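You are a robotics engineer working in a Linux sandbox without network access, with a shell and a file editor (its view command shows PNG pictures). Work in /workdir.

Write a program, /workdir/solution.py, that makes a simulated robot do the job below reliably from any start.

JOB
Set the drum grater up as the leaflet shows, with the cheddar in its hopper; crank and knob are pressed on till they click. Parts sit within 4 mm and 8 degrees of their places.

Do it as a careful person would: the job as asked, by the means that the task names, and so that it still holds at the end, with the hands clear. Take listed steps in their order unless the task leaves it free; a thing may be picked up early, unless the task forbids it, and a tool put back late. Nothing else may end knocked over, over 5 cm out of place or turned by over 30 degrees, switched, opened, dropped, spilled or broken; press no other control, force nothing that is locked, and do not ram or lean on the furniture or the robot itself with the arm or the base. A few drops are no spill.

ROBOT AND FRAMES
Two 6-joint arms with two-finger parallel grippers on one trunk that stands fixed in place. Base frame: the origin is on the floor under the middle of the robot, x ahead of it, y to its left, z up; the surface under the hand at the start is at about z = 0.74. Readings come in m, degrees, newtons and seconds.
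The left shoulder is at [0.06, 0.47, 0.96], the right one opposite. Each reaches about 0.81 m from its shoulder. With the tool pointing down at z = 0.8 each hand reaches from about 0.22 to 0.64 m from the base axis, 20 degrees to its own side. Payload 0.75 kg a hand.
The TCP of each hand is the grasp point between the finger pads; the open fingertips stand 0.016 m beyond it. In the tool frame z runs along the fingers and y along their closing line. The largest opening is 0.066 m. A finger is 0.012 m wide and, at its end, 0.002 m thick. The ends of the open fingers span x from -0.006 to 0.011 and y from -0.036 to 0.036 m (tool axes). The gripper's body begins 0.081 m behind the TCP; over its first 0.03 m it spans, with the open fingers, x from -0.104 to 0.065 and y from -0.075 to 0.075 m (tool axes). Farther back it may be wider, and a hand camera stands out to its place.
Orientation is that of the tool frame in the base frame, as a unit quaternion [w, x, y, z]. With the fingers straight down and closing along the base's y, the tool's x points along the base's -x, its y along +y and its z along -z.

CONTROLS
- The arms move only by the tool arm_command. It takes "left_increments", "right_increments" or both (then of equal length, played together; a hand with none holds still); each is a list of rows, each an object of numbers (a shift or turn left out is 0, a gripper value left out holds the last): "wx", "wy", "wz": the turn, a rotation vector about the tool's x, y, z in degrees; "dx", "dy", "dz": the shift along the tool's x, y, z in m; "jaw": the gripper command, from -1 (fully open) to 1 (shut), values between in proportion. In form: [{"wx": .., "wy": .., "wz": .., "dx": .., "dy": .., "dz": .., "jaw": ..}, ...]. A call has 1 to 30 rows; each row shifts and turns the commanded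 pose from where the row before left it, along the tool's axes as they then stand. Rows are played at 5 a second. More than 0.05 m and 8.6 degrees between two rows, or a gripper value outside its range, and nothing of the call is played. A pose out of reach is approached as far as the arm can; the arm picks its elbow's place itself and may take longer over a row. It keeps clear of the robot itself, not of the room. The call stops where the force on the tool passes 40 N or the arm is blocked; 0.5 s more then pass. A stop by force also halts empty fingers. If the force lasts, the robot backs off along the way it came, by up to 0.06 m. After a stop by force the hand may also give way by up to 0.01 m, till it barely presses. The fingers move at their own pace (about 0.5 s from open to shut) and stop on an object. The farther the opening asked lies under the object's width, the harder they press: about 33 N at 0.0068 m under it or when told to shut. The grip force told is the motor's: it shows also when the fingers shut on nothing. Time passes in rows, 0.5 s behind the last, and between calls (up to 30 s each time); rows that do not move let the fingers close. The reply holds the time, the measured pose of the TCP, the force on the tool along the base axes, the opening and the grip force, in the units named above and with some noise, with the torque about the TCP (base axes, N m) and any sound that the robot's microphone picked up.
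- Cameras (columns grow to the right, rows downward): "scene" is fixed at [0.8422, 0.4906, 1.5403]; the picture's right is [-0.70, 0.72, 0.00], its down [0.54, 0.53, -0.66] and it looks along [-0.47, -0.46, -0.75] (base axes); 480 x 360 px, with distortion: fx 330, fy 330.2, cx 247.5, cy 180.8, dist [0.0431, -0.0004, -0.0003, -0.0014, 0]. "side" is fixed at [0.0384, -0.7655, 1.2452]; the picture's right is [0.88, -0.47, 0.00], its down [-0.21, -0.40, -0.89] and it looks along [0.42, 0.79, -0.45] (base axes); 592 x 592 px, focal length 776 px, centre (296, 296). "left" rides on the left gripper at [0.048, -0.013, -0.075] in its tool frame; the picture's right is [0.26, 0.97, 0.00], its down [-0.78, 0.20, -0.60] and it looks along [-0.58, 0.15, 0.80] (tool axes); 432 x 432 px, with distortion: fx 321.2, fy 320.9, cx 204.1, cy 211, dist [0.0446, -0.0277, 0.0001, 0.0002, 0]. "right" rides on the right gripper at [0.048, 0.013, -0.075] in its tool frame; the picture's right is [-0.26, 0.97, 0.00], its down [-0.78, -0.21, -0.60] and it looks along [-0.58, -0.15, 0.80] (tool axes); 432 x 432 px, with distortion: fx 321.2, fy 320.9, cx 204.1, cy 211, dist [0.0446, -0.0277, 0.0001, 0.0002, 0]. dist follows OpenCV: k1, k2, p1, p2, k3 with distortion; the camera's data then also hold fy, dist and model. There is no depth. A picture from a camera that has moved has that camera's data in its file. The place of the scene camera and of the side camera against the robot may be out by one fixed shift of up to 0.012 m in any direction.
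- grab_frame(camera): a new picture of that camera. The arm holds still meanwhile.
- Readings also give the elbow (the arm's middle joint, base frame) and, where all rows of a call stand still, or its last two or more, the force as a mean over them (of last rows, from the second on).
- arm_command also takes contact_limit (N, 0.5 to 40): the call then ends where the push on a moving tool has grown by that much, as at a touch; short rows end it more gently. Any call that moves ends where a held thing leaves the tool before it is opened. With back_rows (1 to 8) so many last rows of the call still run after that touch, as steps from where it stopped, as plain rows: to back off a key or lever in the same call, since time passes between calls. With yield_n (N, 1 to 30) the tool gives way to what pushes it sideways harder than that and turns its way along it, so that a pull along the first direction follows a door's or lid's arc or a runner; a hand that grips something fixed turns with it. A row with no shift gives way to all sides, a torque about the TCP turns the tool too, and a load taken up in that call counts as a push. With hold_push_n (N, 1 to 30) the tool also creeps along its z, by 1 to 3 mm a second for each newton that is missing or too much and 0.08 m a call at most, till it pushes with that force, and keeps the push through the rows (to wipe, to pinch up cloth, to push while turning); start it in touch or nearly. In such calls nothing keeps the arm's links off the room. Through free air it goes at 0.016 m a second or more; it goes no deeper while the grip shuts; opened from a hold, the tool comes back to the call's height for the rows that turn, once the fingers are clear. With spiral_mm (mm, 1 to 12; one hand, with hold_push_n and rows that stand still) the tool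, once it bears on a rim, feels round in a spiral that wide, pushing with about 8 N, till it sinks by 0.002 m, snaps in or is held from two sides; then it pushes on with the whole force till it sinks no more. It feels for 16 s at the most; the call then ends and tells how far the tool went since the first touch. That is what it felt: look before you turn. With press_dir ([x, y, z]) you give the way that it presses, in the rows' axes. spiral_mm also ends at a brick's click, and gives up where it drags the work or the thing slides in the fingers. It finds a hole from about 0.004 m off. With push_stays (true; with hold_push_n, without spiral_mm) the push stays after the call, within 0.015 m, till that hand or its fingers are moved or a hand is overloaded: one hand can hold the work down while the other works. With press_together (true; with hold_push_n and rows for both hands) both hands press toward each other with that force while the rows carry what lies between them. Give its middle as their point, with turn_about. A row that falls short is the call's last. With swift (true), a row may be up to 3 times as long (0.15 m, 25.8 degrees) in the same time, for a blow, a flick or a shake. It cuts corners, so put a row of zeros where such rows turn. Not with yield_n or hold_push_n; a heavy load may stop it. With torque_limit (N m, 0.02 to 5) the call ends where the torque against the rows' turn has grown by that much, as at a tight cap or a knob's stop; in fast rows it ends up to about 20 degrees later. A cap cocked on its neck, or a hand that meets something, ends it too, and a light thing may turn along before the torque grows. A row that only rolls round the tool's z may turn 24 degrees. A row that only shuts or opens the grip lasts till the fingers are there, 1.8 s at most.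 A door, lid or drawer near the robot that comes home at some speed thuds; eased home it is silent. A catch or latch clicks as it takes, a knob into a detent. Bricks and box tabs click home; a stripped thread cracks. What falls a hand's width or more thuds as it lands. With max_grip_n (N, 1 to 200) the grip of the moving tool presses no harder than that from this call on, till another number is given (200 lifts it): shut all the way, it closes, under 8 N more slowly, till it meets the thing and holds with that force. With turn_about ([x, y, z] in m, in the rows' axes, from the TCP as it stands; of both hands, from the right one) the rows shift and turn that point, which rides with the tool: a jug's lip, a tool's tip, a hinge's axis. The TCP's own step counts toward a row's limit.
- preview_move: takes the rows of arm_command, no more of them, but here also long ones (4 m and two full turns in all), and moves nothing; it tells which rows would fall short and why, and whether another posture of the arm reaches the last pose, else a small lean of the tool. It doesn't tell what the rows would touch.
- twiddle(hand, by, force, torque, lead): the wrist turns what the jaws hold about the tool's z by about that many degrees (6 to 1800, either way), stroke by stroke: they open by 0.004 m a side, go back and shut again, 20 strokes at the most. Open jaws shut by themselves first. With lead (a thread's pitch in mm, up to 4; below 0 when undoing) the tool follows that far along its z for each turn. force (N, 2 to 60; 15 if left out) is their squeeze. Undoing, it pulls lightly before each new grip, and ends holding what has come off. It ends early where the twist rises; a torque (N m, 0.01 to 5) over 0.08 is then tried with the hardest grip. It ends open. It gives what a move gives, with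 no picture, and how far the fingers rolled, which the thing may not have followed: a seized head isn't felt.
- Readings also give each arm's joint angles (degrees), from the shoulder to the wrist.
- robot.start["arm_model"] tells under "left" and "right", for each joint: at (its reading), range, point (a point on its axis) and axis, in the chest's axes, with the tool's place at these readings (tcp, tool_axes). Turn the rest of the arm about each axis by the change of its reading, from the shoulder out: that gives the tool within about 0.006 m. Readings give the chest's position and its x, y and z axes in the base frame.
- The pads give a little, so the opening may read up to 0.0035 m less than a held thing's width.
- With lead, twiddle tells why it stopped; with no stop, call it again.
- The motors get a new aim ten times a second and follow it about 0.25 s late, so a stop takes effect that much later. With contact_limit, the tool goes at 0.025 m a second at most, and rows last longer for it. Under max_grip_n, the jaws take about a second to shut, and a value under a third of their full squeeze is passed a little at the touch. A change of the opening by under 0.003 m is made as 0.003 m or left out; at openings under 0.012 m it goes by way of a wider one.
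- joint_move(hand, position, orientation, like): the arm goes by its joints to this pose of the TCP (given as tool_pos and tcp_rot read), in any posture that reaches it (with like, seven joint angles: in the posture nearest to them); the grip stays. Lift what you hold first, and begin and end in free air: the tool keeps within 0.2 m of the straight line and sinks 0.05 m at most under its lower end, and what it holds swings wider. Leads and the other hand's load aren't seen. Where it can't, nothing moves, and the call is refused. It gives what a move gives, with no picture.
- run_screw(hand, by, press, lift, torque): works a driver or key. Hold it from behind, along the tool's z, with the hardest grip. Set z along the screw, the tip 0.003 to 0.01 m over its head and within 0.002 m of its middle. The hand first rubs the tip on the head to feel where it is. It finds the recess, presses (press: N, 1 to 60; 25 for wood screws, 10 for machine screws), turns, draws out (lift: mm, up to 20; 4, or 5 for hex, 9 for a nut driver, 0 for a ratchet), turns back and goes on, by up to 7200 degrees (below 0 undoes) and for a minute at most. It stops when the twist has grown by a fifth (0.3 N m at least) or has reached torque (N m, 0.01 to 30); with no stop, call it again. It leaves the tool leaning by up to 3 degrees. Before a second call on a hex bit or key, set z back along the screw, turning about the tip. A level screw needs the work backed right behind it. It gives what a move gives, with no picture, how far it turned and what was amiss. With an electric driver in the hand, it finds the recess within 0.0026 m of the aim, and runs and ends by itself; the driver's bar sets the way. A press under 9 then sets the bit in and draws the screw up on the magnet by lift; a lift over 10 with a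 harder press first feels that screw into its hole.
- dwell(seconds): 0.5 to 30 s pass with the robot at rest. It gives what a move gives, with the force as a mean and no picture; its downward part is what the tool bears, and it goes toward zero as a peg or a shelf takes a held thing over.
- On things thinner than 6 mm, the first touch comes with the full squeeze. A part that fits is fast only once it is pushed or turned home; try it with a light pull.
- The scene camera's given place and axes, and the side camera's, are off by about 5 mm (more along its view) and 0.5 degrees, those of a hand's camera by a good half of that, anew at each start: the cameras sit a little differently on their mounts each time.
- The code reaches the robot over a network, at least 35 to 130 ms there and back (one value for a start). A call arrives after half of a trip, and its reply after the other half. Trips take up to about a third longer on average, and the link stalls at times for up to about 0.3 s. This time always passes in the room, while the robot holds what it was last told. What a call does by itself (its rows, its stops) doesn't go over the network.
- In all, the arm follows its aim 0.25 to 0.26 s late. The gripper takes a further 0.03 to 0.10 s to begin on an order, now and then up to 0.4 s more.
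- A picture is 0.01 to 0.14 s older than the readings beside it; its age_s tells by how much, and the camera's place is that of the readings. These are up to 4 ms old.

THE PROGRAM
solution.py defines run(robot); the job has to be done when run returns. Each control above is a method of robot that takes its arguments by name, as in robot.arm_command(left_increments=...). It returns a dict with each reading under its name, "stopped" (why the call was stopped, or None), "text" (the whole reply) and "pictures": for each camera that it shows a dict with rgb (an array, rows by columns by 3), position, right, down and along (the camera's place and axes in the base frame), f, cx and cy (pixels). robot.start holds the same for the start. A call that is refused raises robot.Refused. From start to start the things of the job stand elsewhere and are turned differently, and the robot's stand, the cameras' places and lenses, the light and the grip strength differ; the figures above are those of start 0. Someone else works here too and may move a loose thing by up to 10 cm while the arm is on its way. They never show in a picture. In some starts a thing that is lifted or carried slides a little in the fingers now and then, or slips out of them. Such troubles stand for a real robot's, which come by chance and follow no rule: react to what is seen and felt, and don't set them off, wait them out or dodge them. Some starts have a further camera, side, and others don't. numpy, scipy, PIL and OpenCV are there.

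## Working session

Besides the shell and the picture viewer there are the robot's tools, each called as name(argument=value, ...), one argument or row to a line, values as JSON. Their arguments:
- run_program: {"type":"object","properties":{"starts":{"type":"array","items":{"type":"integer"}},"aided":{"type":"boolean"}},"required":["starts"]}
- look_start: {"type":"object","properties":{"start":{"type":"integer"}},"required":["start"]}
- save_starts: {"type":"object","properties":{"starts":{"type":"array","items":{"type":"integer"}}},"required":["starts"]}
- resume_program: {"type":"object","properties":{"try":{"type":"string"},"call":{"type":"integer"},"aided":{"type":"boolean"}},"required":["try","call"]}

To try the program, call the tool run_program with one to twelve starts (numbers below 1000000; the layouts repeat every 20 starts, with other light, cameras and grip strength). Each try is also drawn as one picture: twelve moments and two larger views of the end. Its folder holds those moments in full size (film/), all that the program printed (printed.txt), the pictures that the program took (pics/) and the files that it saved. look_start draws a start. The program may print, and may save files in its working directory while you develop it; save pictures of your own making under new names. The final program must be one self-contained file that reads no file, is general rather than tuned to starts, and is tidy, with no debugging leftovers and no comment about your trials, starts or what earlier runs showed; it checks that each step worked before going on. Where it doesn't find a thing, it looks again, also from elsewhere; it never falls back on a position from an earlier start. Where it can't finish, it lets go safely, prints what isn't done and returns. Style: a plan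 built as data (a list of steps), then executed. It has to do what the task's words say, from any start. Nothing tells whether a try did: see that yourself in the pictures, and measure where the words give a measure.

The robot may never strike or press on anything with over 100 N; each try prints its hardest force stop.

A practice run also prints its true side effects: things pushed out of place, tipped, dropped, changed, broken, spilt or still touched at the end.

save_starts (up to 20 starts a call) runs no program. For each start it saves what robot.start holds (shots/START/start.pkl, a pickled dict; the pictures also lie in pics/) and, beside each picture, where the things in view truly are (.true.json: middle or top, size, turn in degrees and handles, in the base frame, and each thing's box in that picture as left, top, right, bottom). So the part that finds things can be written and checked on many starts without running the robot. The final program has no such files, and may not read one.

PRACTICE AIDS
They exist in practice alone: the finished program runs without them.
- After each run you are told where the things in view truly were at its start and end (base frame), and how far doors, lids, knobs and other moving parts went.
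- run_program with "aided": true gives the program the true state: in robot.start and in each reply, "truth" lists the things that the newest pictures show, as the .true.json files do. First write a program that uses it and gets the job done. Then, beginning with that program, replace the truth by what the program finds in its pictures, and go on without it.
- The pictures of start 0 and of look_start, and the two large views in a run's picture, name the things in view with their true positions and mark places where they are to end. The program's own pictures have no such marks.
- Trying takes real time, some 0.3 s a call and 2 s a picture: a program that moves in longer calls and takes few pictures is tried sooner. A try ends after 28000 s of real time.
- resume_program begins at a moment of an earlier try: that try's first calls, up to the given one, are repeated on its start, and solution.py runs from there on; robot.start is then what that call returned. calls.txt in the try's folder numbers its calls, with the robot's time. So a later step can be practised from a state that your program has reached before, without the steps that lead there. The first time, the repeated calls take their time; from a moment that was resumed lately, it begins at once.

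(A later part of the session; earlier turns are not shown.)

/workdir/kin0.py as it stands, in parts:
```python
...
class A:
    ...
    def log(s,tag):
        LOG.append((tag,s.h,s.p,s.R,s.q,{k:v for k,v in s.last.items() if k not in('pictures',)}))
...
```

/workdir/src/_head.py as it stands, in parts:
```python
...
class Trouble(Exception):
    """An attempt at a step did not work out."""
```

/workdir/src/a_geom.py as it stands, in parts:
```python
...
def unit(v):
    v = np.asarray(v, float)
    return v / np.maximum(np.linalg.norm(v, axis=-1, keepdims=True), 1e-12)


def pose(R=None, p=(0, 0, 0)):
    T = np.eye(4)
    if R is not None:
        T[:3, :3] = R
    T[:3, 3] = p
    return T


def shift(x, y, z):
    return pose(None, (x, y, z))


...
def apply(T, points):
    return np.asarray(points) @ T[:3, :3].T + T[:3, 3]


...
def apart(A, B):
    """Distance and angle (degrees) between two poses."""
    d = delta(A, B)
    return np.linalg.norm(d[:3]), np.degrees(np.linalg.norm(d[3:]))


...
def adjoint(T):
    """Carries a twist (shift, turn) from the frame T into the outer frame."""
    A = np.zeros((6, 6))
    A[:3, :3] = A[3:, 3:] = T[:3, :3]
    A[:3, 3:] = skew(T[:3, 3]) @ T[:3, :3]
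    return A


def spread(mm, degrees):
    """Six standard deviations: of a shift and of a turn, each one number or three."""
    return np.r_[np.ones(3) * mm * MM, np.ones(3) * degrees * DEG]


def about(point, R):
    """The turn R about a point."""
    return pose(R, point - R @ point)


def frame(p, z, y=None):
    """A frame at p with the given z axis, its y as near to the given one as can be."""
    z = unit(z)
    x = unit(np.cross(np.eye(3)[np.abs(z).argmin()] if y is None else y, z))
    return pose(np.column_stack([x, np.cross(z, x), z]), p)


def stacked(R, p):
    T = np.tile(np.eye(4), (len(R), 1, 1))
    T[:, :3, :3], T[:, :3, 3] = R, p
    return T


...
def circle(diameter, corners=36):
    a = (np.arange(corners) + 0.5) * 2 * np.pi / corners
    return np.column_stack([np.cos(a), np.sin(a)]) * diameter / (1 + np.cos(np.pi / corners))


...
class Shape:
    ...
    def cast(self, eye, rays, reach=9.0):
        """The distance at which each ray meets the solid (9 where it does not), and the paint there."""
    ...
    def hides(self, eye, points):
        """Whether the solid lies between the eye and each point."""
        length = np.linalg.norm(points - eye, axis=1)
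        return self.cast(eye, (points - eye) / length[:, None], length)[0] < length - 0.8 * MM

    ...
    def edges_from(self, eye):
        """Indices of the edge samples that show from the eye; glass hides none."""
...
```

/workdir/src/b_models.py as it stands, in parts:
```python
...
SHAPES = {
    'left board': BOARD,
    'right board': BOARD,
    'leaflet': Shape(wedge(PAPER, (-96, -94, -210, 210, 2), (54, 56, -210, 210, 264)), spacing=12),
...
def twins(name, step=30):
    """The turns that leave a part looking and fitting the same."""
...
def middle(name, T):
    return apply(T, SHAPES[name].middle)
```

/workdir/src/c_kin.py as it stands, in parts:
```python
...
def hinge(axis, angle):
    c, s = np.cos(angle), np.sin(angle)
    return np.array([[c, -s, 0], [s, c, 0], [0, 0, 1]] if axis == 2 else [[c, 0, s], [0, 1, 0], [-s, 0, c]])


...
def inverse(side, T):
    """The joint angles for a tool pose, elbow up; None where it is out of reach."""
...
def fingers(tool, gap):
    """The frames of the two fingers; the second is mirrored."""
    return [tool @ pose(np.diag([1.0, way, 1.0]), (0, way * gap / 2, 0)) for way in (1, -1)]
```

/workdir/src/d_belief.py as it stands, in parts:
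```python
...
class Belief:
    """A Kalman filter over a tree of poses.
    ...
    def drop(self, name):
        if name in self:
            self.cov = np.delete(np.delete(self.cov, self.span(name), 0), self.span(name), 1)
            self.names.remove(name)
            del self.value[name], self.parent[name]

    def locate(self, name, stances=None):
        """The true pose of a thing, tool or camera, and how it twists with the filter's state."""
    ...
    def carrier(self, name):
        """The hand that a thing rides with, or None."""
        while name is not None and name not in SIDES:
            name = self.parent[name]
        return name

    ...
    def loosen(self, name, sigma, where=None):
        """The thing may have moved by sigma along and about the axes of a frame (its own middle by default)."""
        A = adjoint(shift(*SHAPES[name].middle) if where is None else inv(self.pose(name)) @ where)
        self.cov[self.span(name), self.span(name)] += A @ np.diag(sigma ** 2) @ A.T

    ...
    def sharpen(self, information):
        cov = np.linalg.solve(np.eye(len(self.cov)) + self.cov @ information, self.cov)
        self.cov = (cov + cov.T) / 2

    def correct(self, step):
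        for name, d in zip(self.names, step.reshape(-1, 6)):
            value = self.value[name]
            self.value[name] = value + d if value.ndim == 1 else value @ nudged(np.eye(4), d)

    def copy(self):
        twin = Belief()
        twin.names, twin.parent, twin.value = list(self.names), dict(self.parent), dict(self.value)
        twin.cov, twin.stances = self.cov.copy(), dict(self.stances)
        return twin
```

```bash
cd /workdir && cat > src/e_vision.py <<'E'
# ---------------------------------------------------------------- pictures

# Typical colours of each paint, under a light in which the table shows as its first entry.
PALETTE = {
    TABLE: [(160, 140, 102), (125, 105, 72), (90, 72, 45)],
    WOOD: [(163, 120, 69), (131, 91, 47), (116, 83, 48), (80, 52, 22)],
    RED: [(98, 26, 10), (70, 22, 8), (122, 44, 27), (78, 36, 22), (140, 80, 60)],
    CREAM: [(165, 138, 92), (112, 86, 49), (98, 69, 32), (85, 57, 22), (59, 42, 19)],
    ORANGE: [(180, 118, 35), (142, 90, 28), (107, 60, 9), (85, 47, 8)],
    BLUE: [(53, 66, 69), (24, 33, 34), (67, 67, 60), (36, 50, 55), (50, 46, 33), (95, 105, 105)],
    BLACK: [(22, 17, 10), (27, 17, 7), (50, 44, 34), (8, 6, 4)],
    STEEL: [(97, 76, 48), (14, 11, 8), (162, 149, 127), (87, 60, 29), (64, 55, 40), (35, 30, 22)],
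    GLASS: [(112, 85, 49), (109, 106, 84), (103, 90, 64), (98, 78, 49), (130, 112, 80)],
    PAPER: [(150, 122, 88), (110, 88, 60), (190, 160, 120)],
}
TONE = np.array([[0, 4, 0], [14, -14, 0], [0, -14, 14]], np.float32)
CONTRAST = np.array([[1 / 3, 1 / 3, 1 / 3], [1.2, -1.2, 0], [0.5, 0.5, -1]], np.float32) * np.float32([1, 1.09, 1.33])
BINS, COARSE = 12, 3
MODEL_ERROR = np.diag(spread(0.2, 0.15) ** 2)


def tone(rgb):
    return np.log(np.asarray(rgb, np.float32) + 12) @ TONE.T


def unlikeness(tones, colours):
    """The squared distance from each tone to each of some colours."""
    colours = tone(colours)
    return (tones ** 2).sum(-1)[..., None] - 2 * tones @ colours.T + (colours ** 2).sum(1)


class View:
    """A hand camera's picture, with the postures of both arms at its time."""

    def __init__(self, side, picture, stances):
        self.side, self.camera, self.stances = side, (side, 'mount'), dict(stances)
        self.rgb = np.asarray(picture['rgb'])
        self.size = np.array(self.rgb.shape[1::-1])
        self.focal = np.array([picture['f'], picture.get('fy', picture['f'])])
        self.centre = np.array([picture['cx'], picture['cy']])
        self.lens = [float(k) for k in picture.get('dist', np.zeros(5))]
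        self._ridges = {}

    def pixels(self, x, y, z):
        k1, k2, p1, p2, k3 = self.lens
        z = np.maximum(z, 0.01)
        x, y = x / z, y / z
        r = np.minimum(x * x + y * y, 1.5)
        scale = 1 + r * (k1 + r * (k2 + r * k3)) + 2 * (p1 * y + p2 * x)
        (fx, fy), (cx, cy) = self.focal.tolist(), self.centre.tolist()
        return fx * (x * scale + p2 * r) + cx, fy * (y * scale + p1 * r) + cy

    def project(self, points):
        return np.column_stack(self.pixels(*points.T))

    def shows(self, uv, border=3):
        return np.all((uv > border) & (uv < self.size - 1 - border), axis=-1)

    def rays(self, uv):
        flat = cv2.undistortPoints(((uv - self.centre) / self.focal)[:, None], np.eye(3), np.array(self.lens))
        return unit(np.column_stack([flat[:, 0], np.ones(len(uv))]))

    @cached_property
    def grid(self):
        """The rays through a coarse grid of pixels."""
        u, v = np.meshgrid(*(np.arange(n // COARSE) * COARSE + (COARSE - 1) / 2 for n in self.size))
        return self.rays(np.column_stack([u.ravel(), v.ravel()]))

    @cached_property
    def slopes(self):
        """The colour gradients along the rows and the columns, in units of a faint edge."""
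        image = cv2.GaussianBlur(self.rgb.astype(np.float32), (0, 0), 0.7) @ CONTRAST.T
        du, dv = cv2.Scharr(image, -1, 1, 0) / 32, cv2.Scharr(image, -1, 0, 1) / 32
        grain = np.median(np.linalg.norm(du[::4, ::4], axis=2))
        faint = np.hypot(0.010 * (cv2.GaussianBlur(image[..., 0], (0, 0), 5) + 25), np.float32(grain))[..., None]
        return du / faint, dv / faint

    def ridges(self, width):
        """For each direction, how much nearer each pixel is to an edge than its surroundings are."""
        if not self._ridges:
            du, dv = self.slopes
            y, x = np.mgrid[-4:5, -4:5]
            ways = [(float(np.cos(a)), float(np.sin(a))) for a in np.arange(BINS) * np.pi / BINS]
            strengths = []
            for c, s in ways:
                kernel = np.exp(-(x * c + y * s) ** 2 / 0.6 - (y * c - x * s) ** 2 / 12)
                kernel[kernel < 0.1] = 0
                across = cv2.filter2D(cv2.addWeighted(du, c, dv, s, 0), -1, kernel / kernel.sum())
                strengths.append(cv2.transform(across * across, np.ones((1, 3))))
            strongest, thin = np.max(strengths, 0), []
            for (c, s), m in zip(ways, strengths):
                beside = [cv2.warpAffine(m, np.float32([[1, 0, d * c], [0, 1, d * s]]), m.shape[::-1]) for d in (1, -1)]
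                thin.append(((m >= np.maximum(*beside)) & (m > 0.7 * strongest)) * (120 * m / (m + 1)))
            self._ridges[0] = np.array(thin).astype(np.uint8)
        if width not in self._ridges:
            maps = []
            for grown in self._ridges[0]:
                near = grown
                for d in range(1, 2 * width + 1):
                    grown = cv2.dilate(grown, cv2.getStructuringElement(d % 2, (3, 3)))
                    near = np.maximum(near, cv2.convertScaleAbs(grown, alpha=np.exp(-d * d / 2 / width ** 2)))
                maps.append(near.astype(np.int8) - (cv2.blur(near, (16 * width + 9,) * 2) // 2).astype(np.int8))
            self._ridges[width] = np.array(maps)
        return self._ridges[width]

    def on_plane(self, camera, z, rays=None):
        """Where rays meet a level plane; those that do not meet it end far away."""
        rays = (self.grid if rays is None else rays) @ camera[:3, :3].T
        return camera[:3, 3] + rays * ((z - camera[2, 3]) / np.minimum(rays[:, 2:], -1e-3))

    def balance(self, camera):
        """Takes the colour of the light out, and rates each coarse pixel against each paint."""
        small = cv2.resize(self.rgb.astype(np.float32), tuple(self.size // COARSE), interpolation=cv2.INTER_AREA)
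        small, gain = small.reshape(-1, 3), np.ones(3, np.float32)
        x, y, _ = self.on_plane(camera, TABLE_TOP).T
        sample = small[(x > 0.22) & (x < 0.6) & (np.abs(y) < 0.6) & (small[:, 1] > 55)][::5]
        usual = np.float32([PALETTE[TABLE][0], np.mean(PALETTE[WOOD][:2], 0)])
        for _ in range(6 if len(sample) else 0):
            misfit = unlikeness(tone(sample * gain), usual)
            weight = 1 / (1 + misfit.min(1) / 4) ** 2
            gain *= np.exp(weight @ np.log((usual[misfit.argmin(1)] + 1) / (sample * gain + 1)) / (weight.sum() + 20))
        tones = tone(small * gain)
        self.misfit = np.array([np.minimum(unlikeness(tones, PALETTE[paint]).min(1), 12) for paint in sorted(PALETTE)])

    def solids(self, belief, without=()):
        """The things and fingers that may block the view, each with its pose in the camera's frame."""
        to_camera = inv(belief.pose(self.camera, self.stances))
        solids = {name: (SHAPES[name], to_camera @ belief.pose(name, self.stances))
                  for name in belief.things if name not in without}
        for side, stance in self.stances.items():
            for k, T in enumerate(fingers(to_camera @ belief.pose(side, self.stances), stance.gap)):
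                solids[side, k] = FINGER_HULL, T
        return solids

    def render(self, belief, without=()):
        """The depth and paint of what is known to show in each coarse pixel."""
        camera = belief.pose(self.camera, self.stances)
        ground = self.on_plane(camera, TABLE_TOP)
        depth = np.linalg.norm(ground - camera[:3, 3], axis=1)
        paint = np.where(ground[:, 0] > 0.2, TABLE, -1)
        for shape, T in self.solids(belief, without).values():
            distance, colour = shape.cast(inv(T)[:3, 3], self.grid @ T[:3, :3])
            nearer = (distance < depth) & (colour != GLASS) & (colour >= 0)
            depth[nearer], paint[nearer] = distance[nearer], colour[nearer]
        return (depth * self.grid[:, 2]).astype(np.float32), paint


class Trace:
    """A solid's visible edges in one view, each with the edges of the picture that it may be."""

    def __init__(self, view, shape, T, blockers, width, index=None):
        index = shape.edges_from(inv(T)[:3, 3]) if index is None else index
        points = apply(T, shape.edge[index])
        uv = view.project(points)
        run = view.project(points + shape.along[index] @ T[:3, :3].T * shape.spacing) - uv
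        length = np.linalg.norm(run, axis=1)
        keep = view.shows(uv) & (length > 0.3) & (points[:, 2] > 0.02)
        lifted = apply(T, shape.edge[index] + 0.3 * MM * shape.outward[index])
        for blocker, U in blockers:
            if blocker.paints[0] != GLASS and keep.any():
                keep[keep] = ~blocker.hides(inv(U)[:3, 3], apply(inv(U), lifted[keep]))
        self.width, self.weight, self.uv = width, np.minimum(length[keep], 10) / 15, uv[keep]
        self.pivot, self.own, self.match = apply(T, shape.middle), np.zeros(6), 0.0
        self.size = self.weight.sum() if keep.sum() > 4 else 0
        if self.size:
            points, normal = points[keep], unit(run[keep]) @ [[0, 1], [-1, 0]]
            pull = view.focal[0] / points[:, 2:] * np.c_[normal, -(normal * points[:, :2]).sum(1) / points[:, 2]]
            self.rows = np.hstack([pull, np.cross(points - self.pivot, pull)])
            self._find_edges(view, normal, shape.line[index][keep])

    def _find_edges(self, view, normal, line):
        reach = int(2.5 * self.width + 3)
        steps = np.arange(-reach, reach + 1)
        at = (self.uv[:, None] + normal[:, None] * steps[:, None]).astype(np.float32)
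        du, dv = (cv2.remap(slope, at, None, cv2.INTER_CUBIC) for slope in view.slopes)
        slope = du * normal[:, None, :1] + dv * normal[:, None, 1:]
        # Neighbours on one line are averaged, which quiets the grain.
        link = 0.7 * ((line[1:] == line[:-1]) & (np.linalg.norm(np.diff(self.uv, axis=0), axis=1) < 20))[:, None, None]
        total, count = slope.copy(), np.ones((len(slope), 1, 1))
        for here, there in ((np.s_[1:], np.s_[:-1]), (np.s_[:-1], np.s_[1:])):
            total[here] += link * slope[there]
            count[here] += link
        size = np.linalg.norm(total / count, axis=2)
        before, peak, after = size[:, :-2], size[:, 1:-1], size[:, 2:]
        place = steps[1:-1] + np.clip(0.5 * (after - before) / np.maximum(2 * peak - before - after, 1e-6), -1, 1)
        strength = ((peak > before) & (peak >= after)) * peak ** 2 / (peak ** 2 + 1.5)
        best = np.argsort(-strength, 1)[:, :4]
        self.place, self.strength = np.take_along_axis(place, best, 1), np.take_along_axis(strength, best, 1)

    def equations(self, twist):
        """The normal equations for the solid's twist, the edges being assigned as they lie after this one."""
        miss = self.place - (self.rows @ (twist + self.own))[:, None]
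        fit = self.strength * np.exp(-miss ** 2 / 2 / self.width ** 2)
        weight = self.weight / (fit.sum(1) + 0.1) / self.width ** 2
        H = self.rows.T @ (self.rows * (weight * fit.sum(1))[:, None])
        b = self.rows.T @ (weight * (fit * self.place).sum(1))
        soften = np.linalg.inv(np.eye(6) + H @ MODEL_ERROR)
        self.own, self.match = MODEL_ERROR @ soften @ (b - H @ twist), fit.max(1) @ self.weight / self.size
        return soften @ H, soften @ b


def traces_in(belief, view, names, width):
    """The traces of some things in a view; a hand's name stands for the outlines of its fingers."""
    solids, (camera, B) = view.solids(belief), belief.locate(view.camera, view.stances)
    for key, (shape, T) in solids.items():
        name, index = key if key in SHAPES else key[0], None
        if name not in names or name == OTHER[view.side]:
            continue
        if name in SIDES:
            shape, eye = FINGER, inv(T)[:3, 3]
            behind = 2 * (shape.edge + 0.1 * MM * shape.outward) - eye
            index = np.flatnonzero(~shape.hides(eye, behind) & (shape.edge[:, 2] > -19.9 * MM))
        trace = Trace(view, shape, T, [solid for other, solid in solids.items() if other != key], width, index)
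        if trace.size:
            trace.name, trace.view = name, view
            trace.strength **= 20 if name in SIDES else 1
            trace.chain = adjoint(inv(camera @ shift(*trace.pivot))) @ (belief.locate(name, view.stances)[1] - B)
            yield trace


def refine(belief, views, names, widths=(2.5, 1.5, 1), learn=True):
    """Fits the edges of some things to the views; returns how well each matches and how much of it shows."""
    total = np.zeros(len(belief.cov))
    for width in widths:
        traces = [trace for view in views for trace in traces_in(belief, view, names, width)]
        step = np.zeros(len(total))
        for _ in range(6):
            information, pull = np.zeros_like(belief.cov), np.zeros(len(total))
            for trace in traces:
                H, b = trace.equations(trace.chain @ step)
                information += trace.chain.T @ (H @ trace.chain)
                pull += trace.chain.T @ b
            step = np.linalg.solve(np.eye(len(total)) + belief.cov @ information,
                                   belief.cov @ (pull + information @ total)) - total
        belief.correct(step)
        total += step
    if learn:
        belief.sharpen(information)
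    sizes = {name: sum(t.size for t in traces if t.name == name) for name in names}
    return {name: (sum(t.match * t.size for t in traces if t.name == name) / max(size, 1e-9), size)
            for name, size in sizes.items()}


E
cat > src/f_find.py <<'E'
# ---------------------------------------------------------------- finding things

RANDOM = np.random.default_rng(0)
TABLE_AREA = np.mgrid[0.22:0.74:0.006, -0.62:0.68:0.006].reshape(2, -1).T
SLABS = {'base': (RED, 0.090, 0.056, 0.025), 'left board': (WOOD, 0.135, 0.115, 0.012),
         'right board': (WOOD, 0.135, 0.115, 0.012)}


def beyond_slab(name, T, points):
    """How far each point lies outside the outline of a board or the base, seen from above."""
    _, a, b, radius = SLABS[name]
    d = np.abs((points[..., :2] - T[:2, 3]) @ T[:2, :2]) - (a - radius, b - radius)
    return np.linalg.norm(np.maximum(d, 0), axis=-1) + np.minimum(d.max(-1), 0) - radius


def floor_under(belief, points):
    floor = np.full(points.shape[:-1], TABLE_TOP)
    for name in SLABS:
        if name in belief:
            floor[beyond_slab(name, belief.pose(name), points) < 0] = BOARD_TOP
    return floor


def on_table(x, y, yaw):
    return pose(hinge(2, yaw), (x, y, TABLE_TOP))


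def find_slabs(belief, views):
    """Finds the boards and the base by their colours, and from their outlines the wrists' main errors."""
    votes, seen, rims = np.zeros((len(PALETTE), len(TABLE_AREA))), np.full(len(TABLE_AREA), 1.0), []
    for view in views:
        camera = belief.pose(view.camera, view.stances)
        kinds = np.array([TABLE, WOOD, RED, BLUE, BLACK])
        paint = np.where(view.render(belief, SHAPES)[1] == TABLE, kinds[view.misfit[kinds].argmin(0)], -1)
        paint = paint.reshape(view.size[::-1] // COARSE)
        uv = view.project(apply(inv(camera), np.c_[TABLE_AREA, np.full(len(seen), BOARD_TOP)]))
        index = np.flatnonzero(view.shows(uv))
        found = paint[tuple((uv[index] / COARSE).astype(int).T[::-1])]
        votes[found[found >= 0], index[found >= 0]] += 1
        seen[index[found >= 0]] += 1
        table = cv2.dilate(cv2.erode(np.uint8(paint == TABLE), np.ones((3, 3))), np.ones((7, 7)))
        for colour in (WOOD, RED):
            area = cv2.morphologyEx(np.uint8(paint == colour), cv2.MORPH_OPEN, np.ones((4, 4)))
            rims.append((view, colour, view.grid[((area > cv2.erode(area, np.ones((3, 3)))) & (table > 0)).ravel()]))
    guesses = []
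    for name, (colour, *_) in SLABS.items():
        share, way = votes[colour] / seen, {'left board': 1, 'right board': -1}.get(name, 0)
        cells = np.flatnonzero((share > 0.3) & (way * (TABLE_AREA[:, 1] - 0.05) >= 0))
        if len(cells) < 100:
            raise Trouble(f'the {name} is not in sight')
        centre = np.median(TABLE_AREA[cells], 0)
        near = np.flatnonzero(np.linalg.norm(TABLE_AREA - centre, axis=1) < 0.22)[::3]
        trials = [(*(centre + (dx, dy)), yaw) for dx, dy, yaw
                  in product((-0.02, 0, 0.02), (-0.02, 0, 0.02), np.radians(np.arange(-180, 0, 10)))]
        guesses += max(trials, key=lambda t: share[near] @ (beyond_slab(name, on_table(*t), TABLE_AREA[near]) < 0))

    def misses(x, scale):
        for side, offsets in zip(SIDES, x[9:].reshape(2, 3)):
            belief.value[side, 'joints'] = np.r_[0, 0, 0, offsets]
        out = [x[9:] / (2 * DEG)]
        for view, colour, rays in rims:
            points = view.on_plane(belief.pose(view.camera, view.stances), TABLE_TOP + 6 * MM, rays)
            gaps = np.array([beyond_slab(name, on_table(*place), points)
                             for name, place in zip(SLABS, x[:9].reshape(3, 3)) if SLABS[name][0] == colour])
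            gap = np.take_along_axis(gaps, np.abs(gaps).argmin(0)[None], 0)[0]
            out.append(gap / np.hypot(gap, scale))
        return np.concatenate(out)

    def fit(x):
        for scale in (0.03, 0.01):
            result = least_squares(misses, x, args=(scale,), x_scale='jac', max_nfev=8)
            x = result.x
        return result

    best = fit(np.r_[guesses, np.zeros(6)])
    for k in (5, 8):
        best = min(best, fit(best.x + np.pi / 2 * np.eye(15)[k]), key=lambda result: result.cost)
    misses(best.x, 0.01)
    for name, place in zip(SLABS, best.x[:9].reshape(3, 3)):
        belief.add(name, on_table(*place), spread((15, 15, 0.1), (0.02, 0.02, 4)))
    refine(belief, views, SLABS, (8, 5, 3, 2), learn=False)
    choose(belief, views, 'base', [belief.pose('base') @ pose(rot(2, a)) for a in (0, 180)],
           spread((5, 5, 0.1), (0.02, 0.02, 2)))


def choose(belief, views, name, poses, sigma, parent=None, bonuses=None):
    """Fits a thing from each of some poses and takes the one that matches best; returns that match."""
    trials = []
    for T in poses:
        trial = belief.copy()
        trial.cov *= 1e-4
        trial.add(name, inv(trial.pose(parent)) @ T, np.zeros(6), parent)
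        trial.loosen(name, sigma, shift(*middle(name, T)))
        trials.append((refine(trial, views, [name], (2, 1))[name][0], trial.value[name]))
    match, value = trials[np.argmax(np.array([t[0] for t in trials]) + (0 if bonuses is None else bonuses))]
    belief.add(name, value, np.zeros(6), parent)
    belief.loosen(name, sigma, shift(*middle(name, belief.pose(name))))
    say('choose', name, np.array([t[0] for t in trials]), bonuses)  #DEV
    return match


class Search:
    """Rates many poses of one thing at a time against some views, by edges and colours."""

    def __init__(self, belief, views, name):
        self.belief, self.name, self.shape, self.scenes = belief, name, SHAPES[name], []
        for view in views:
            depth, paint = view.render(belief, [name])
            behind = np.where(paint >= 0, view.misfit[paint, np.arange(len(paint))], 2)
            evidence = np.tanh((np.minimum(behind, 8) - view.misfit) / 4).astype(np.float32)
            self.scenes.append((view, inv(belief.pose(view.camera, view.stances)), depth, evidence))

    def rate(self, poses, width):
        """Each pose's mean score, from about -1 to 1, over what shows of it."""
        shape, total, shown = self.shape, np.zeros(len(poses)), np.full(len(poses), 0.25)
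        for view, to_camera, depth, evidence in self.scenes:
            T = (to_camera @ poses).astype(np.float32)
            centre = T[:, :3, :3] @ shape.middle.astype(np.float32) + T[:, :3, 3]
            index = np.flatnonzero(view.shows(view.project(centre), -60) & (centre[:, 2] < 0.55 + shape.radius))
            R, t = T[index, :3, :3], T[index, :3, 3:]
            aspect = (np.einsum('nij,ni->nj', R, centre[index]) @ ASPECTS.T).argmin(1)
            edges, skins = shape.aspects

            def place(points):
                points = R @ points.astype(np.float32).transpose(0, 2, 1)[aspect] + t
                return (*view.pixels(*points.transpose(1, 0, 2)), points[:, 2])

            def look_up(u, v, z):
                i, j = (np.clip(w + 0.5, 0, n - 1).astype(int) for w, n in zip((u, v), view.size.tolist()))
                cell = j // COARSE * (view.size[0] // COARSE) + i // COARSE
                return i, j, cell, (np.abs(i - u) < 1) & (np.abs(j - v) < 1) & (z < depth[cell] + 4 * MM)

            u, v, z = place(shape.edge[edges])
            u2, v2, _ = place(shape.edge[edges] + MM * shape.along[edges])
            way = np.round(np.arctan2(u2 - u, v - v2) * (BINS / np.pi)).astype(int) % BINS
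            i, j, _, seen = look_up(u, v, z)
            score, share = (seen * view.ridges(width)[way, j, i]).mean(1) / 120, seen.mean(1)
            _, _, cell, seen = look_up(*place(shape.skin[skins]))
            score += 0.4 * share * (seen * evidence[shape.skin_paint[skins][aspect], cell]).sum(1) / (seen.sum(1) + 2)
            weight = 0.4 / np.maximum(centre[index, 2], 0.12)
            total[index] += weight * score
            shown[index] += weight * share
        return total / shown

    def settled(self, R, xy):
        """Poses of the thing turned by R, its middle over xy, lowered till it touches what is under it."""
        hull = np.vstack([self.shape.corners[::1 + len(self.shape.corners) // 80],
                          self.shape.edge[::1 + len(self.shape.edge) // 60]]) - self.shape.middle
        points = hull @ R.transpose(0, 2, 1)
        points[..., :2] += xy[:, None]
        floor = TABLE_TOP + 2 * MM if self.name == 'leaflet' else floor_under(self.belief, points)
        return stacked(R, np.c_[xy, (floor - points[..., 2]).max(1)] - R @ self.shape.middle)

    def likely_places(self, area, count):
        """Draws places from an area, the oftener the more the colours there speak for the thing."""
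        total, shown = np.zeros(len(area)), np.full(len(area), 0.7)
        points = np.c_[area, floor_under(self.belief, area) + 0.5 * self.shape.radius]
        paints, counts = np.unique(self.shape.skin_paint, return_counts=True)
        for view, to_camera, depth, evidence in self.scenes:
            rows = view.size[1] // COARSE
            busy = cv2.resize(view.ridges(3).max(0).astype(np.float32) / 120, tuple(view.size // COARSE))
            image = cv2.GaussianBlur((counts / counts.sum() @ evidence[paints]).reshape(rows, -1) + busy, (0, 0), 2.5)
            local = apply(to_camera, points)
            uv = view.project(local)
            index = np.flatnonzero(view.shows(uv))
            cell = (uv[index] // COARSE).astype(int) @ (1, image.shape[1])
            seen = local[index, 2] < depth[cell] + 0.01
            total[index] += seen * image.ravel()[cell]
            shown[index] += seen
        chance = np.exp(8 * total / shown)
        return area[RANDOM.choice(len(area), count, p=chance / chance.sum())] + RANDOM.uniform(-3, 3, (count, 2)) * MM

    def resting(self, area):
        """The best pose, with its score, for each way in which the thing may rest or lean in an area."""
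        found = []
        for rest, lean in product(RESTS[self.name], (0, 0.25) if self.name != 'leaflet' else (0,)):
            def poses(x):
                R = Rotation.from_rotvec(x[:, 3:] @ np.eye(3)[:2]) * Rotation.from_rotvec(x[:, 2:3] * Z)
                return self.settled(R.as_matrix() @ rest, x[:, :2])

            x = np.c_[self.likely_places(area, 2500), RANDOM.uniform(-np.pi, np.pi, 2500),
                      RANDOM.normal(size=(2500, 2)) * lean]
            stride = np.array([4 * MM, 4 * MM, 0.2, lean / 2, lean / 2])
            for keep, width in ((40, 3), (24, 3), (12, 3), (8, 3), (4, 1), (2, 1)):
                x = x[np.argsort(-self.rate(poses(x), width))[:keep]]
                x = np.vstack([x, np.repeat(x, 480 // keep, 0) + RANDOM.normal(size=(480, 5)) * stride])
                stride *= 0.7
            scores = self.rate(poses(x), 1)
            found.append((scores.max() - 0.1 * lean, poses(x)[scores.argmax()]))
        return sorted(found, key=lambda pair: -pair[0])

    def near(self, T, cov):
        """The best pose within a covariance (of twists at the thing's middle) round T, with its score."""
        values, axes = np.linalg.eigh(cov)
        root, centre = axes * np.sqrt(np.maximum(values, 0)), middle(self.name, T)

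        def poses(x):
            d = x @ root.T
            R = Rotation.from_rotvec(d[:, 3:]).as_matrix() @ T[:3, :3]
            return stacked(R, centre + d[:, :3] - R @ self.shape.middle)

        x, stride = RANDOM.normal(size=(2500, 6)) * RANDOM.uniform(0, 1.5, (2500, 1)), 0.4
        for keep, width in ((40, 3), (20, 3), (10, 3), (5, 1), (2, 1), (1, 1)):
            scores = self.rate(poses(x), width) - 0.004 * (x ** 2).sum(1)
            x = x[np.argsort(-scores)[:keep]]
            x = np.vstack([x, np.repeat(x, 600 // keep, 0) + RANDOM.normal(size=(600, 6)) * stride])
            stride *= 0.6
        return scores.max(), poses(x[:1])[0]


def find_part(belief, views, name, area=TABLE_AREA):
    """Looks for a loose thing in an area and enters its best pose; returns its score."""
    belief.drop(name)
    search = Search(belief, views, name)
    found = search.resting(area)
    say('found', name, np.array([f[0] for f in found]))  #DEV
    centre, poses = middle(name, found[0][1]), []
    for score, T in found:
        if score > found[0][0] - 0.12:
            flips = [] if name in ('leaflet', 'bowl', 'cheddar') else [rot(2 if name == 'barrel' else 0, 180)]
            poses += [T] + [T @ about(SHAPES[name].middle, R) for R in flips]
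    choose(belief, views, name, poses, spread(3, 4), bonuses=0.5 * search.rate(np.array(poses), 3))
    return search.rate(belief.pose(name)[None], 1)[0]


def ground(belief, name):
    """Ties a thing to the level surface under it, if it is seen to rest flat on it."""
    T, shape = belief.pose(name), SHAPES[name]
    up = max((rest[2] @ twin[:3, :3] for rest in RESTS[name] for twin in twins(name, 1)), key=lambda v: v @ T[2, :3])
    centre = middle(name, T)
    level = about(centre, cv2.Rodrigues(np.cross(T[:3, :3] @ up, Z))[0]) @ T
    level[2, 3] += floor_under(belief, centre[None])[0] - apply(level, shape.corners)[:, 2].min()
    if abs(middle(name, level)[2] - centre[2]) < 2.5 * MM and apart(level, T)[1] < 4:
        exact = abs(up[2]) > 0.99 or name in ('cheddar', 'post', 'hopper')
        belief.tie(name, level, shift(*centre), spread((99, 99, 0.2), (0.2, 0.2, 99)) * (1 if exact else 3))


E
cat > dev.py <<'E'
import glob,pickle,time,sys,os
os.environ['OPENBLAS_NUM_THREADS']='1'
for f in sorted(glob.glob('/workdir/src/*.py')): exec(compile(open(f).read(),f,'exec'))
cv2.setNumThreads(1)
np.set_printoptions(suppress=True,linewidth=200,precision=2)
NM={'grater base':'base','grater post':'post','grater barrel':'barrel','grating drum':'drum','grater hopper':'hopper','cheddar block':'cheddar','grater pusher':'pusher','small blue bowl':'bowl','grater crank':'crank','grater knob':'knob','grater leaflet':'leaflet'}
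def tname(t): return NM.get(t['name']) or ('left board' if t['size'][2]>0.015 else 'right board')
def loadsv(s):
    b=Belief();V=[];home={h:inverse(h,pose(rot(1,180),(0.28,-SIDES[h]*0.5,1.05))) for h in SIDES}
    for h in SIDES: b.add((h,-1),np.eye(4),spread(.35,.1));b.stances[h]=Stance(home[h],0.066,(h,-1))
    for h in SIDES:
        for i in range(5):
            p=pickle.load(open(f'/workdir/sv/{s}/s{h[0]}{i}.pkl','rb'))['pic']
            C=frame(p['position'],p['along'],p['down']);b.add((h,i),np.eye(4),spread(.35,.1))
            v=View(h,p,{**b.stances,h:Stance(inverse(h,C@inv(MOUNT[h])),0.066,(h,i))});v.balance(C);V.append(v)
    return b,V,{tname(t):t for t in pickle.load(open(f'/workdir/sv/{s}/start.pk','rb'))['truth']}
E
cat > src/y_dev.py <<'E'
VERB=[True]
def say(*a):
    if VERB[0]: print(*a)
def overlay(b,v,sc=1.5,names=None):
    im=cv2.resize((255*np.clip(v.rgb[:,:,::-1]/210.,0,1)**.8).astype(np.uint8),None,fx=sc,fy=sc,interpolation=cv2.INTER_CUBIC)
    for t in traces_in(b,v,b.things+[v.side] if names is None else names,1):
        for x,y in (t.uv+0.5)*sc-0.5: cv2.circle(im,(int(x*16),int(y*16)),8,(0,255,0),-1,cv2.LINE_AA,4)
    return im[::-1,::-1].copy()
E
cat > t12.py <<'E'
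from dev import *
VERB[0]=len(sys.argv)==2
for s in map(int,sys.argv[1:]):
    t0=time.process_time();b,V,TR=loadsv(s)
    refine(b,V,SIDES,(12,6,3,1.5),learn=False)
    find_slabs(b,V);m=refine(b,V,list(SLABS)+list(SIDES),(2,1),learn=False);t1=time.process_time();sc={}
    for n in RESTS: sc[n]=find_part(b,V,n)
    m=refine(b,V,[n for n in b.things if n!='leaflet']+list(SIDES));t2=time.process_time()
    o=[]
    for n in b.things:
        if n not in TR: continue
        T=b.pose(n);e=(middle(n,T)-TR[n]['centre'])*1000
        if n=='left board': e[2]+=4
        if n=='leaflet': e=(T[:3,3]+[0,0,.133]-TR[n]['centre'])*1000
        tl=np.degrees(np.arccos(np.clip(T[2,2],-1,1)))-TR[n]['tilt']
        o.append(f"{n[:4]} {np.linalg.norm(e):.1f}/{tl:.0f} {sc.get(n,0)*100:.0f},{m.get(n,[0])[0]*100:.0f}")
    print(s,f'{t1-t0:.0f}s {t2-t1:.0f}s',' | '.join(o),flush=True)
    pickle.dump(b,open(f'sv/{s}/belief.pkl','wb'))
    ims=[overlay(b,v,1) for v in V];cv2.imwrite(f'v/s{s}.png',np.vstack([np.hstack(ims[:5]),np.hstack(ims[5:])]))
E
python3 t12.py 11
```

```text
choose base [0.49 0.73] None
found leaflet [0.41]
choose leaflet [0.86] [0.28]
found bowl [0.72 0.55]
choose bowl [0.63] [0.43]
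found cheddar [0.82 0.78 0.54 0.39]
choose cheddar [0.9  0.89] [0.44 0.44]
found drum [0.66 0.63 0.34 0.3 ]
choose drum [0.68 0.4  0.68 0.39] [0.39 0.16 0.39 0.16]
found crank [0.73 0.67 0.53 0.51 0.43 0.43]
choose crank [0.78 0.36 0.77 0.33] [0.44 0.06 0.43 0.06]
found barrel [0.64 0.61 0.41 0.4  0.31 0.29 0.29 0.28]
choose barrel [0.76 0.58 0.76 0.58] [0.38 0.31 0.38 0.31]
found pusher [0.71 0.69 0.39 0.35]
choose pusher [0.83 0.41 0.83 0.43] [0.39 0.13 0.39 0.16]
found knob [0.71 0.69 0.45 0.42 0.36 0.35]
choose knob [0.74 0.74 0.75 0.75] [0.43 0.44 0.44 0.37]
found post [0.76 0.7  0.5  0.44 0.43 0.41]
choose post [0.81 0.53 0.81 0.55] [0.43 0.37 0.42 0.37]
found hopper [0.48 0.47 0.47 0.45 0.39 0.37]
choose hopper [0.53 0.5  0.53 0.52 0.48 0.53 0.5  0.53 0.51 0.46 0.49 0.41] [0.34 0.32 0.35 0.32 0.34 0.33 0.34 0.32 0.3  0.29 0.29 0.24]
11 4s 21s left 4.4/0 0,90 | righ 5.1/0 0,91 | base 5.1/0 0,76 | leaf 6.7/0 56,0 | bowl 3.5/1 73,63 | ched 4.9/0 88,90 | drum 4.0/1 67,72 | cran 4.6/-0 73,78 | barr 4.4/0 63,77 | push 5.1/0 71,83 | knob 4.8/3 73,75 | post 4.4/0 74,81 | hopp 4.6/1 45,54
```

```bash
cd /workdir && python3 - <<'E'
s=open('dev.py').read()
s+='''
'''
open('dev.py','w').write(s)
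open('src/y_dev.py','a').write('''def align(b,TR):
    ns=[n for n in b.things if n in TR and n not in('leaflet',) and b.carrier(n) is None]
    A=np.array([middle(n,b.pose(n))[:2] for n in ns]);B=np.array([TR[n]['centre'][:2] for n in ns])
    x=least_squares(lambda x:np.r_[((A-[.4,0])@hinge(2,x[2])[:2,:2].T+[.4,0]+x[:2]-B).ravel(),x[2]*0.01],np.r_[np.median(B-A,0),0],loss='cauchy',f_scale=.001).x
    return shift(x[0],x[1],0)@about(np.array([.4,0,0]),hinge(2,x[2]))
''')
s=open('t12.py').read()
s=s.replace("    o=[]\n","    o=[];W=align(b,TR)\n").replace("T=b.pose(n);","T=W@b.pose(n);")
s=s.replace('''        o.append(f"{n[:4]}''','''        if np.linalg.norm(e)>1.5 or abs(tl)>2.5 or sc.get(n,1)<.5: o.append(f"{n[:4]}''')
open('t12.py','w').write(s)
E
(python3 t12.py 0 1 2 3 4 5 6 7 8 9 > v/o1.txt 2>&1 &  python3 t12.py 10 11 12 13 14 15 16 17 18 19 > v/o2.txt 2>&1; wait); cat v/o1.txt v/o2.txt
```

```text
0 4s 21s left 1.8/0 0,91 | leaf 3.7/0 45,0 | bowl 2.8/1 72,69 | drum 1.6/-0 69,69 | barr 1.7/1 58,72 | knob 0.6/-4 67,67 | hopp 1.3/1 45,49
1 4s 21s left 1.9/0 0,87 | leaf 4.9/1 42,0 | bowl 3.0/0 82,73 | drum 3.1/1 70,73 | barr 2.1/0 63,77 | knob 1.7/0 68,71 | post 507.0/15 49,36 | hopp 1.6/1 48,52
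2 4s 19s leaf 3.9/0 59,0 | hopp 1.8/1 49,52
3 4s 19s left 1.8/0 0,90 | leaf 2.7/1 45,0 | bowl 2.5/1 75,76 | ched 1.6/1 85,88 | drum 3.5/0 66,75 | cran 1.9/1 58,68 | barr 2.5/1 59,77 | knob 2.6/-1 66,65 | hopp 2.0/1 41,49
4 4s 20s left 2.2/0 0,90 | leaf 4.1/0 52,0 | bowl 2.4/0 87,78 | drum 2.5/0 75,76 | barr 2.5/0 69,80 | hopp 0.5/2 45,49
5 4s 21s leaf 4.6/1 54,0 | ched 2.1/0 81,88 | knob 2.1/1 72,74 | hopp 1.2/0 47,50
6 4s 20s left 1.6/0 0,94 | leaf 3.5/0 54,0 | bowl 2.6/1 86,76 | drum 1.6/0 70,79 | hopp 1.8/0 55,55
7 4s 21s left 2.3/0 0,87 | base 1.5/0 0,71 | leaf 20.3/0 32,0 | bowl 2.5/0 78,73 | ched 2.1/0 86,93 | drum 2.3/-0 62,70 | barr 1.9/1 63,74 | knob 1.7/-0 65,73 | hopp 0.9/1 47,50
8 4s 21s hopp 0.9/2 49,50
9 4s 20s leaf 7.1/1 52,0 | bowl 2.6/0 84,76 | drum 2.5/0 69,75 | hopp 1.0/1 47,54
10 4s 22s left 2.4/0 0,94 | leaf 8.0/0 39,0 | bowl 2.7/1 79,76 | drum 2.2/-1 63,74 | barr 2.3/0 69,82 | hopp 0.5/1 45,52
11 4s 20s leaf 4.1/1 54,0 | ched 1.5/0 88,90 | drum 1.5/1 66,72 | barr 1.7/0 63,77 | push 16.2/-74 38,58 | hopp 0.9/1 45,54
12 4s 21s left 230.7/0 0,29 | leaf 14.9/2 35,0 | bowl 3.2/1 71,72 | ched 1.7/0 87,93 | drum 3.4/-0 57,71 | barr 3.1/1 68,76 | knob 1.6/1 70,74 | post 430.3/20 44,28 | hopp 1.9/2 41,52
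13 4s 20s left 1.6/0 0,93 | bowl 2.3/1 78,75 | ched 1.6/0 80,91 | drum 2.5/0 74,73 | barr 2.1/0 69,80 | hopp 1.0/1 46,53
14 4s 20s leaf 4.8/0 54,0 | bowl 2.1/0 82,74 | drum 2.2/0 69,75 | cran 1.7/1 69,77 | barr 2.3/1 70,80 | knob 1.5/-1 71,75 | hopp 1.3/0 49,50
15 4s 21s leaf 5.2/1 58,0 | bowl 1.6/1 76,76 | drum 3.0/1 70,75 | cran 19.8/1 53,60 | barr 2.1/1 63,80 | knob 1.8/1 73,78 | hopp 2.3/0 51,56
16 4s 21s leaf 13.7/1 38,0 | bowl 2.8/1 79,74 | drum 2.8/-0 70,76 | knob 1.7/1 73,73 | hopp 0.7/1 45,52
17 4s 21s leaf 2.8/0 62,0 | hopp 1.5/2 46,49
18 4s 21s leaf 4.6/1 58,0 | bowl 1.5/0 76,73 | drum 1.9/0 68,73 | hopp 1.1/0 42,52
19 4s 20s leaf 3.5/0 57,0 | bowl 2.1/1 82,74 | drum 2.1/0 73,77 | barr 1.8/1 72,79
```

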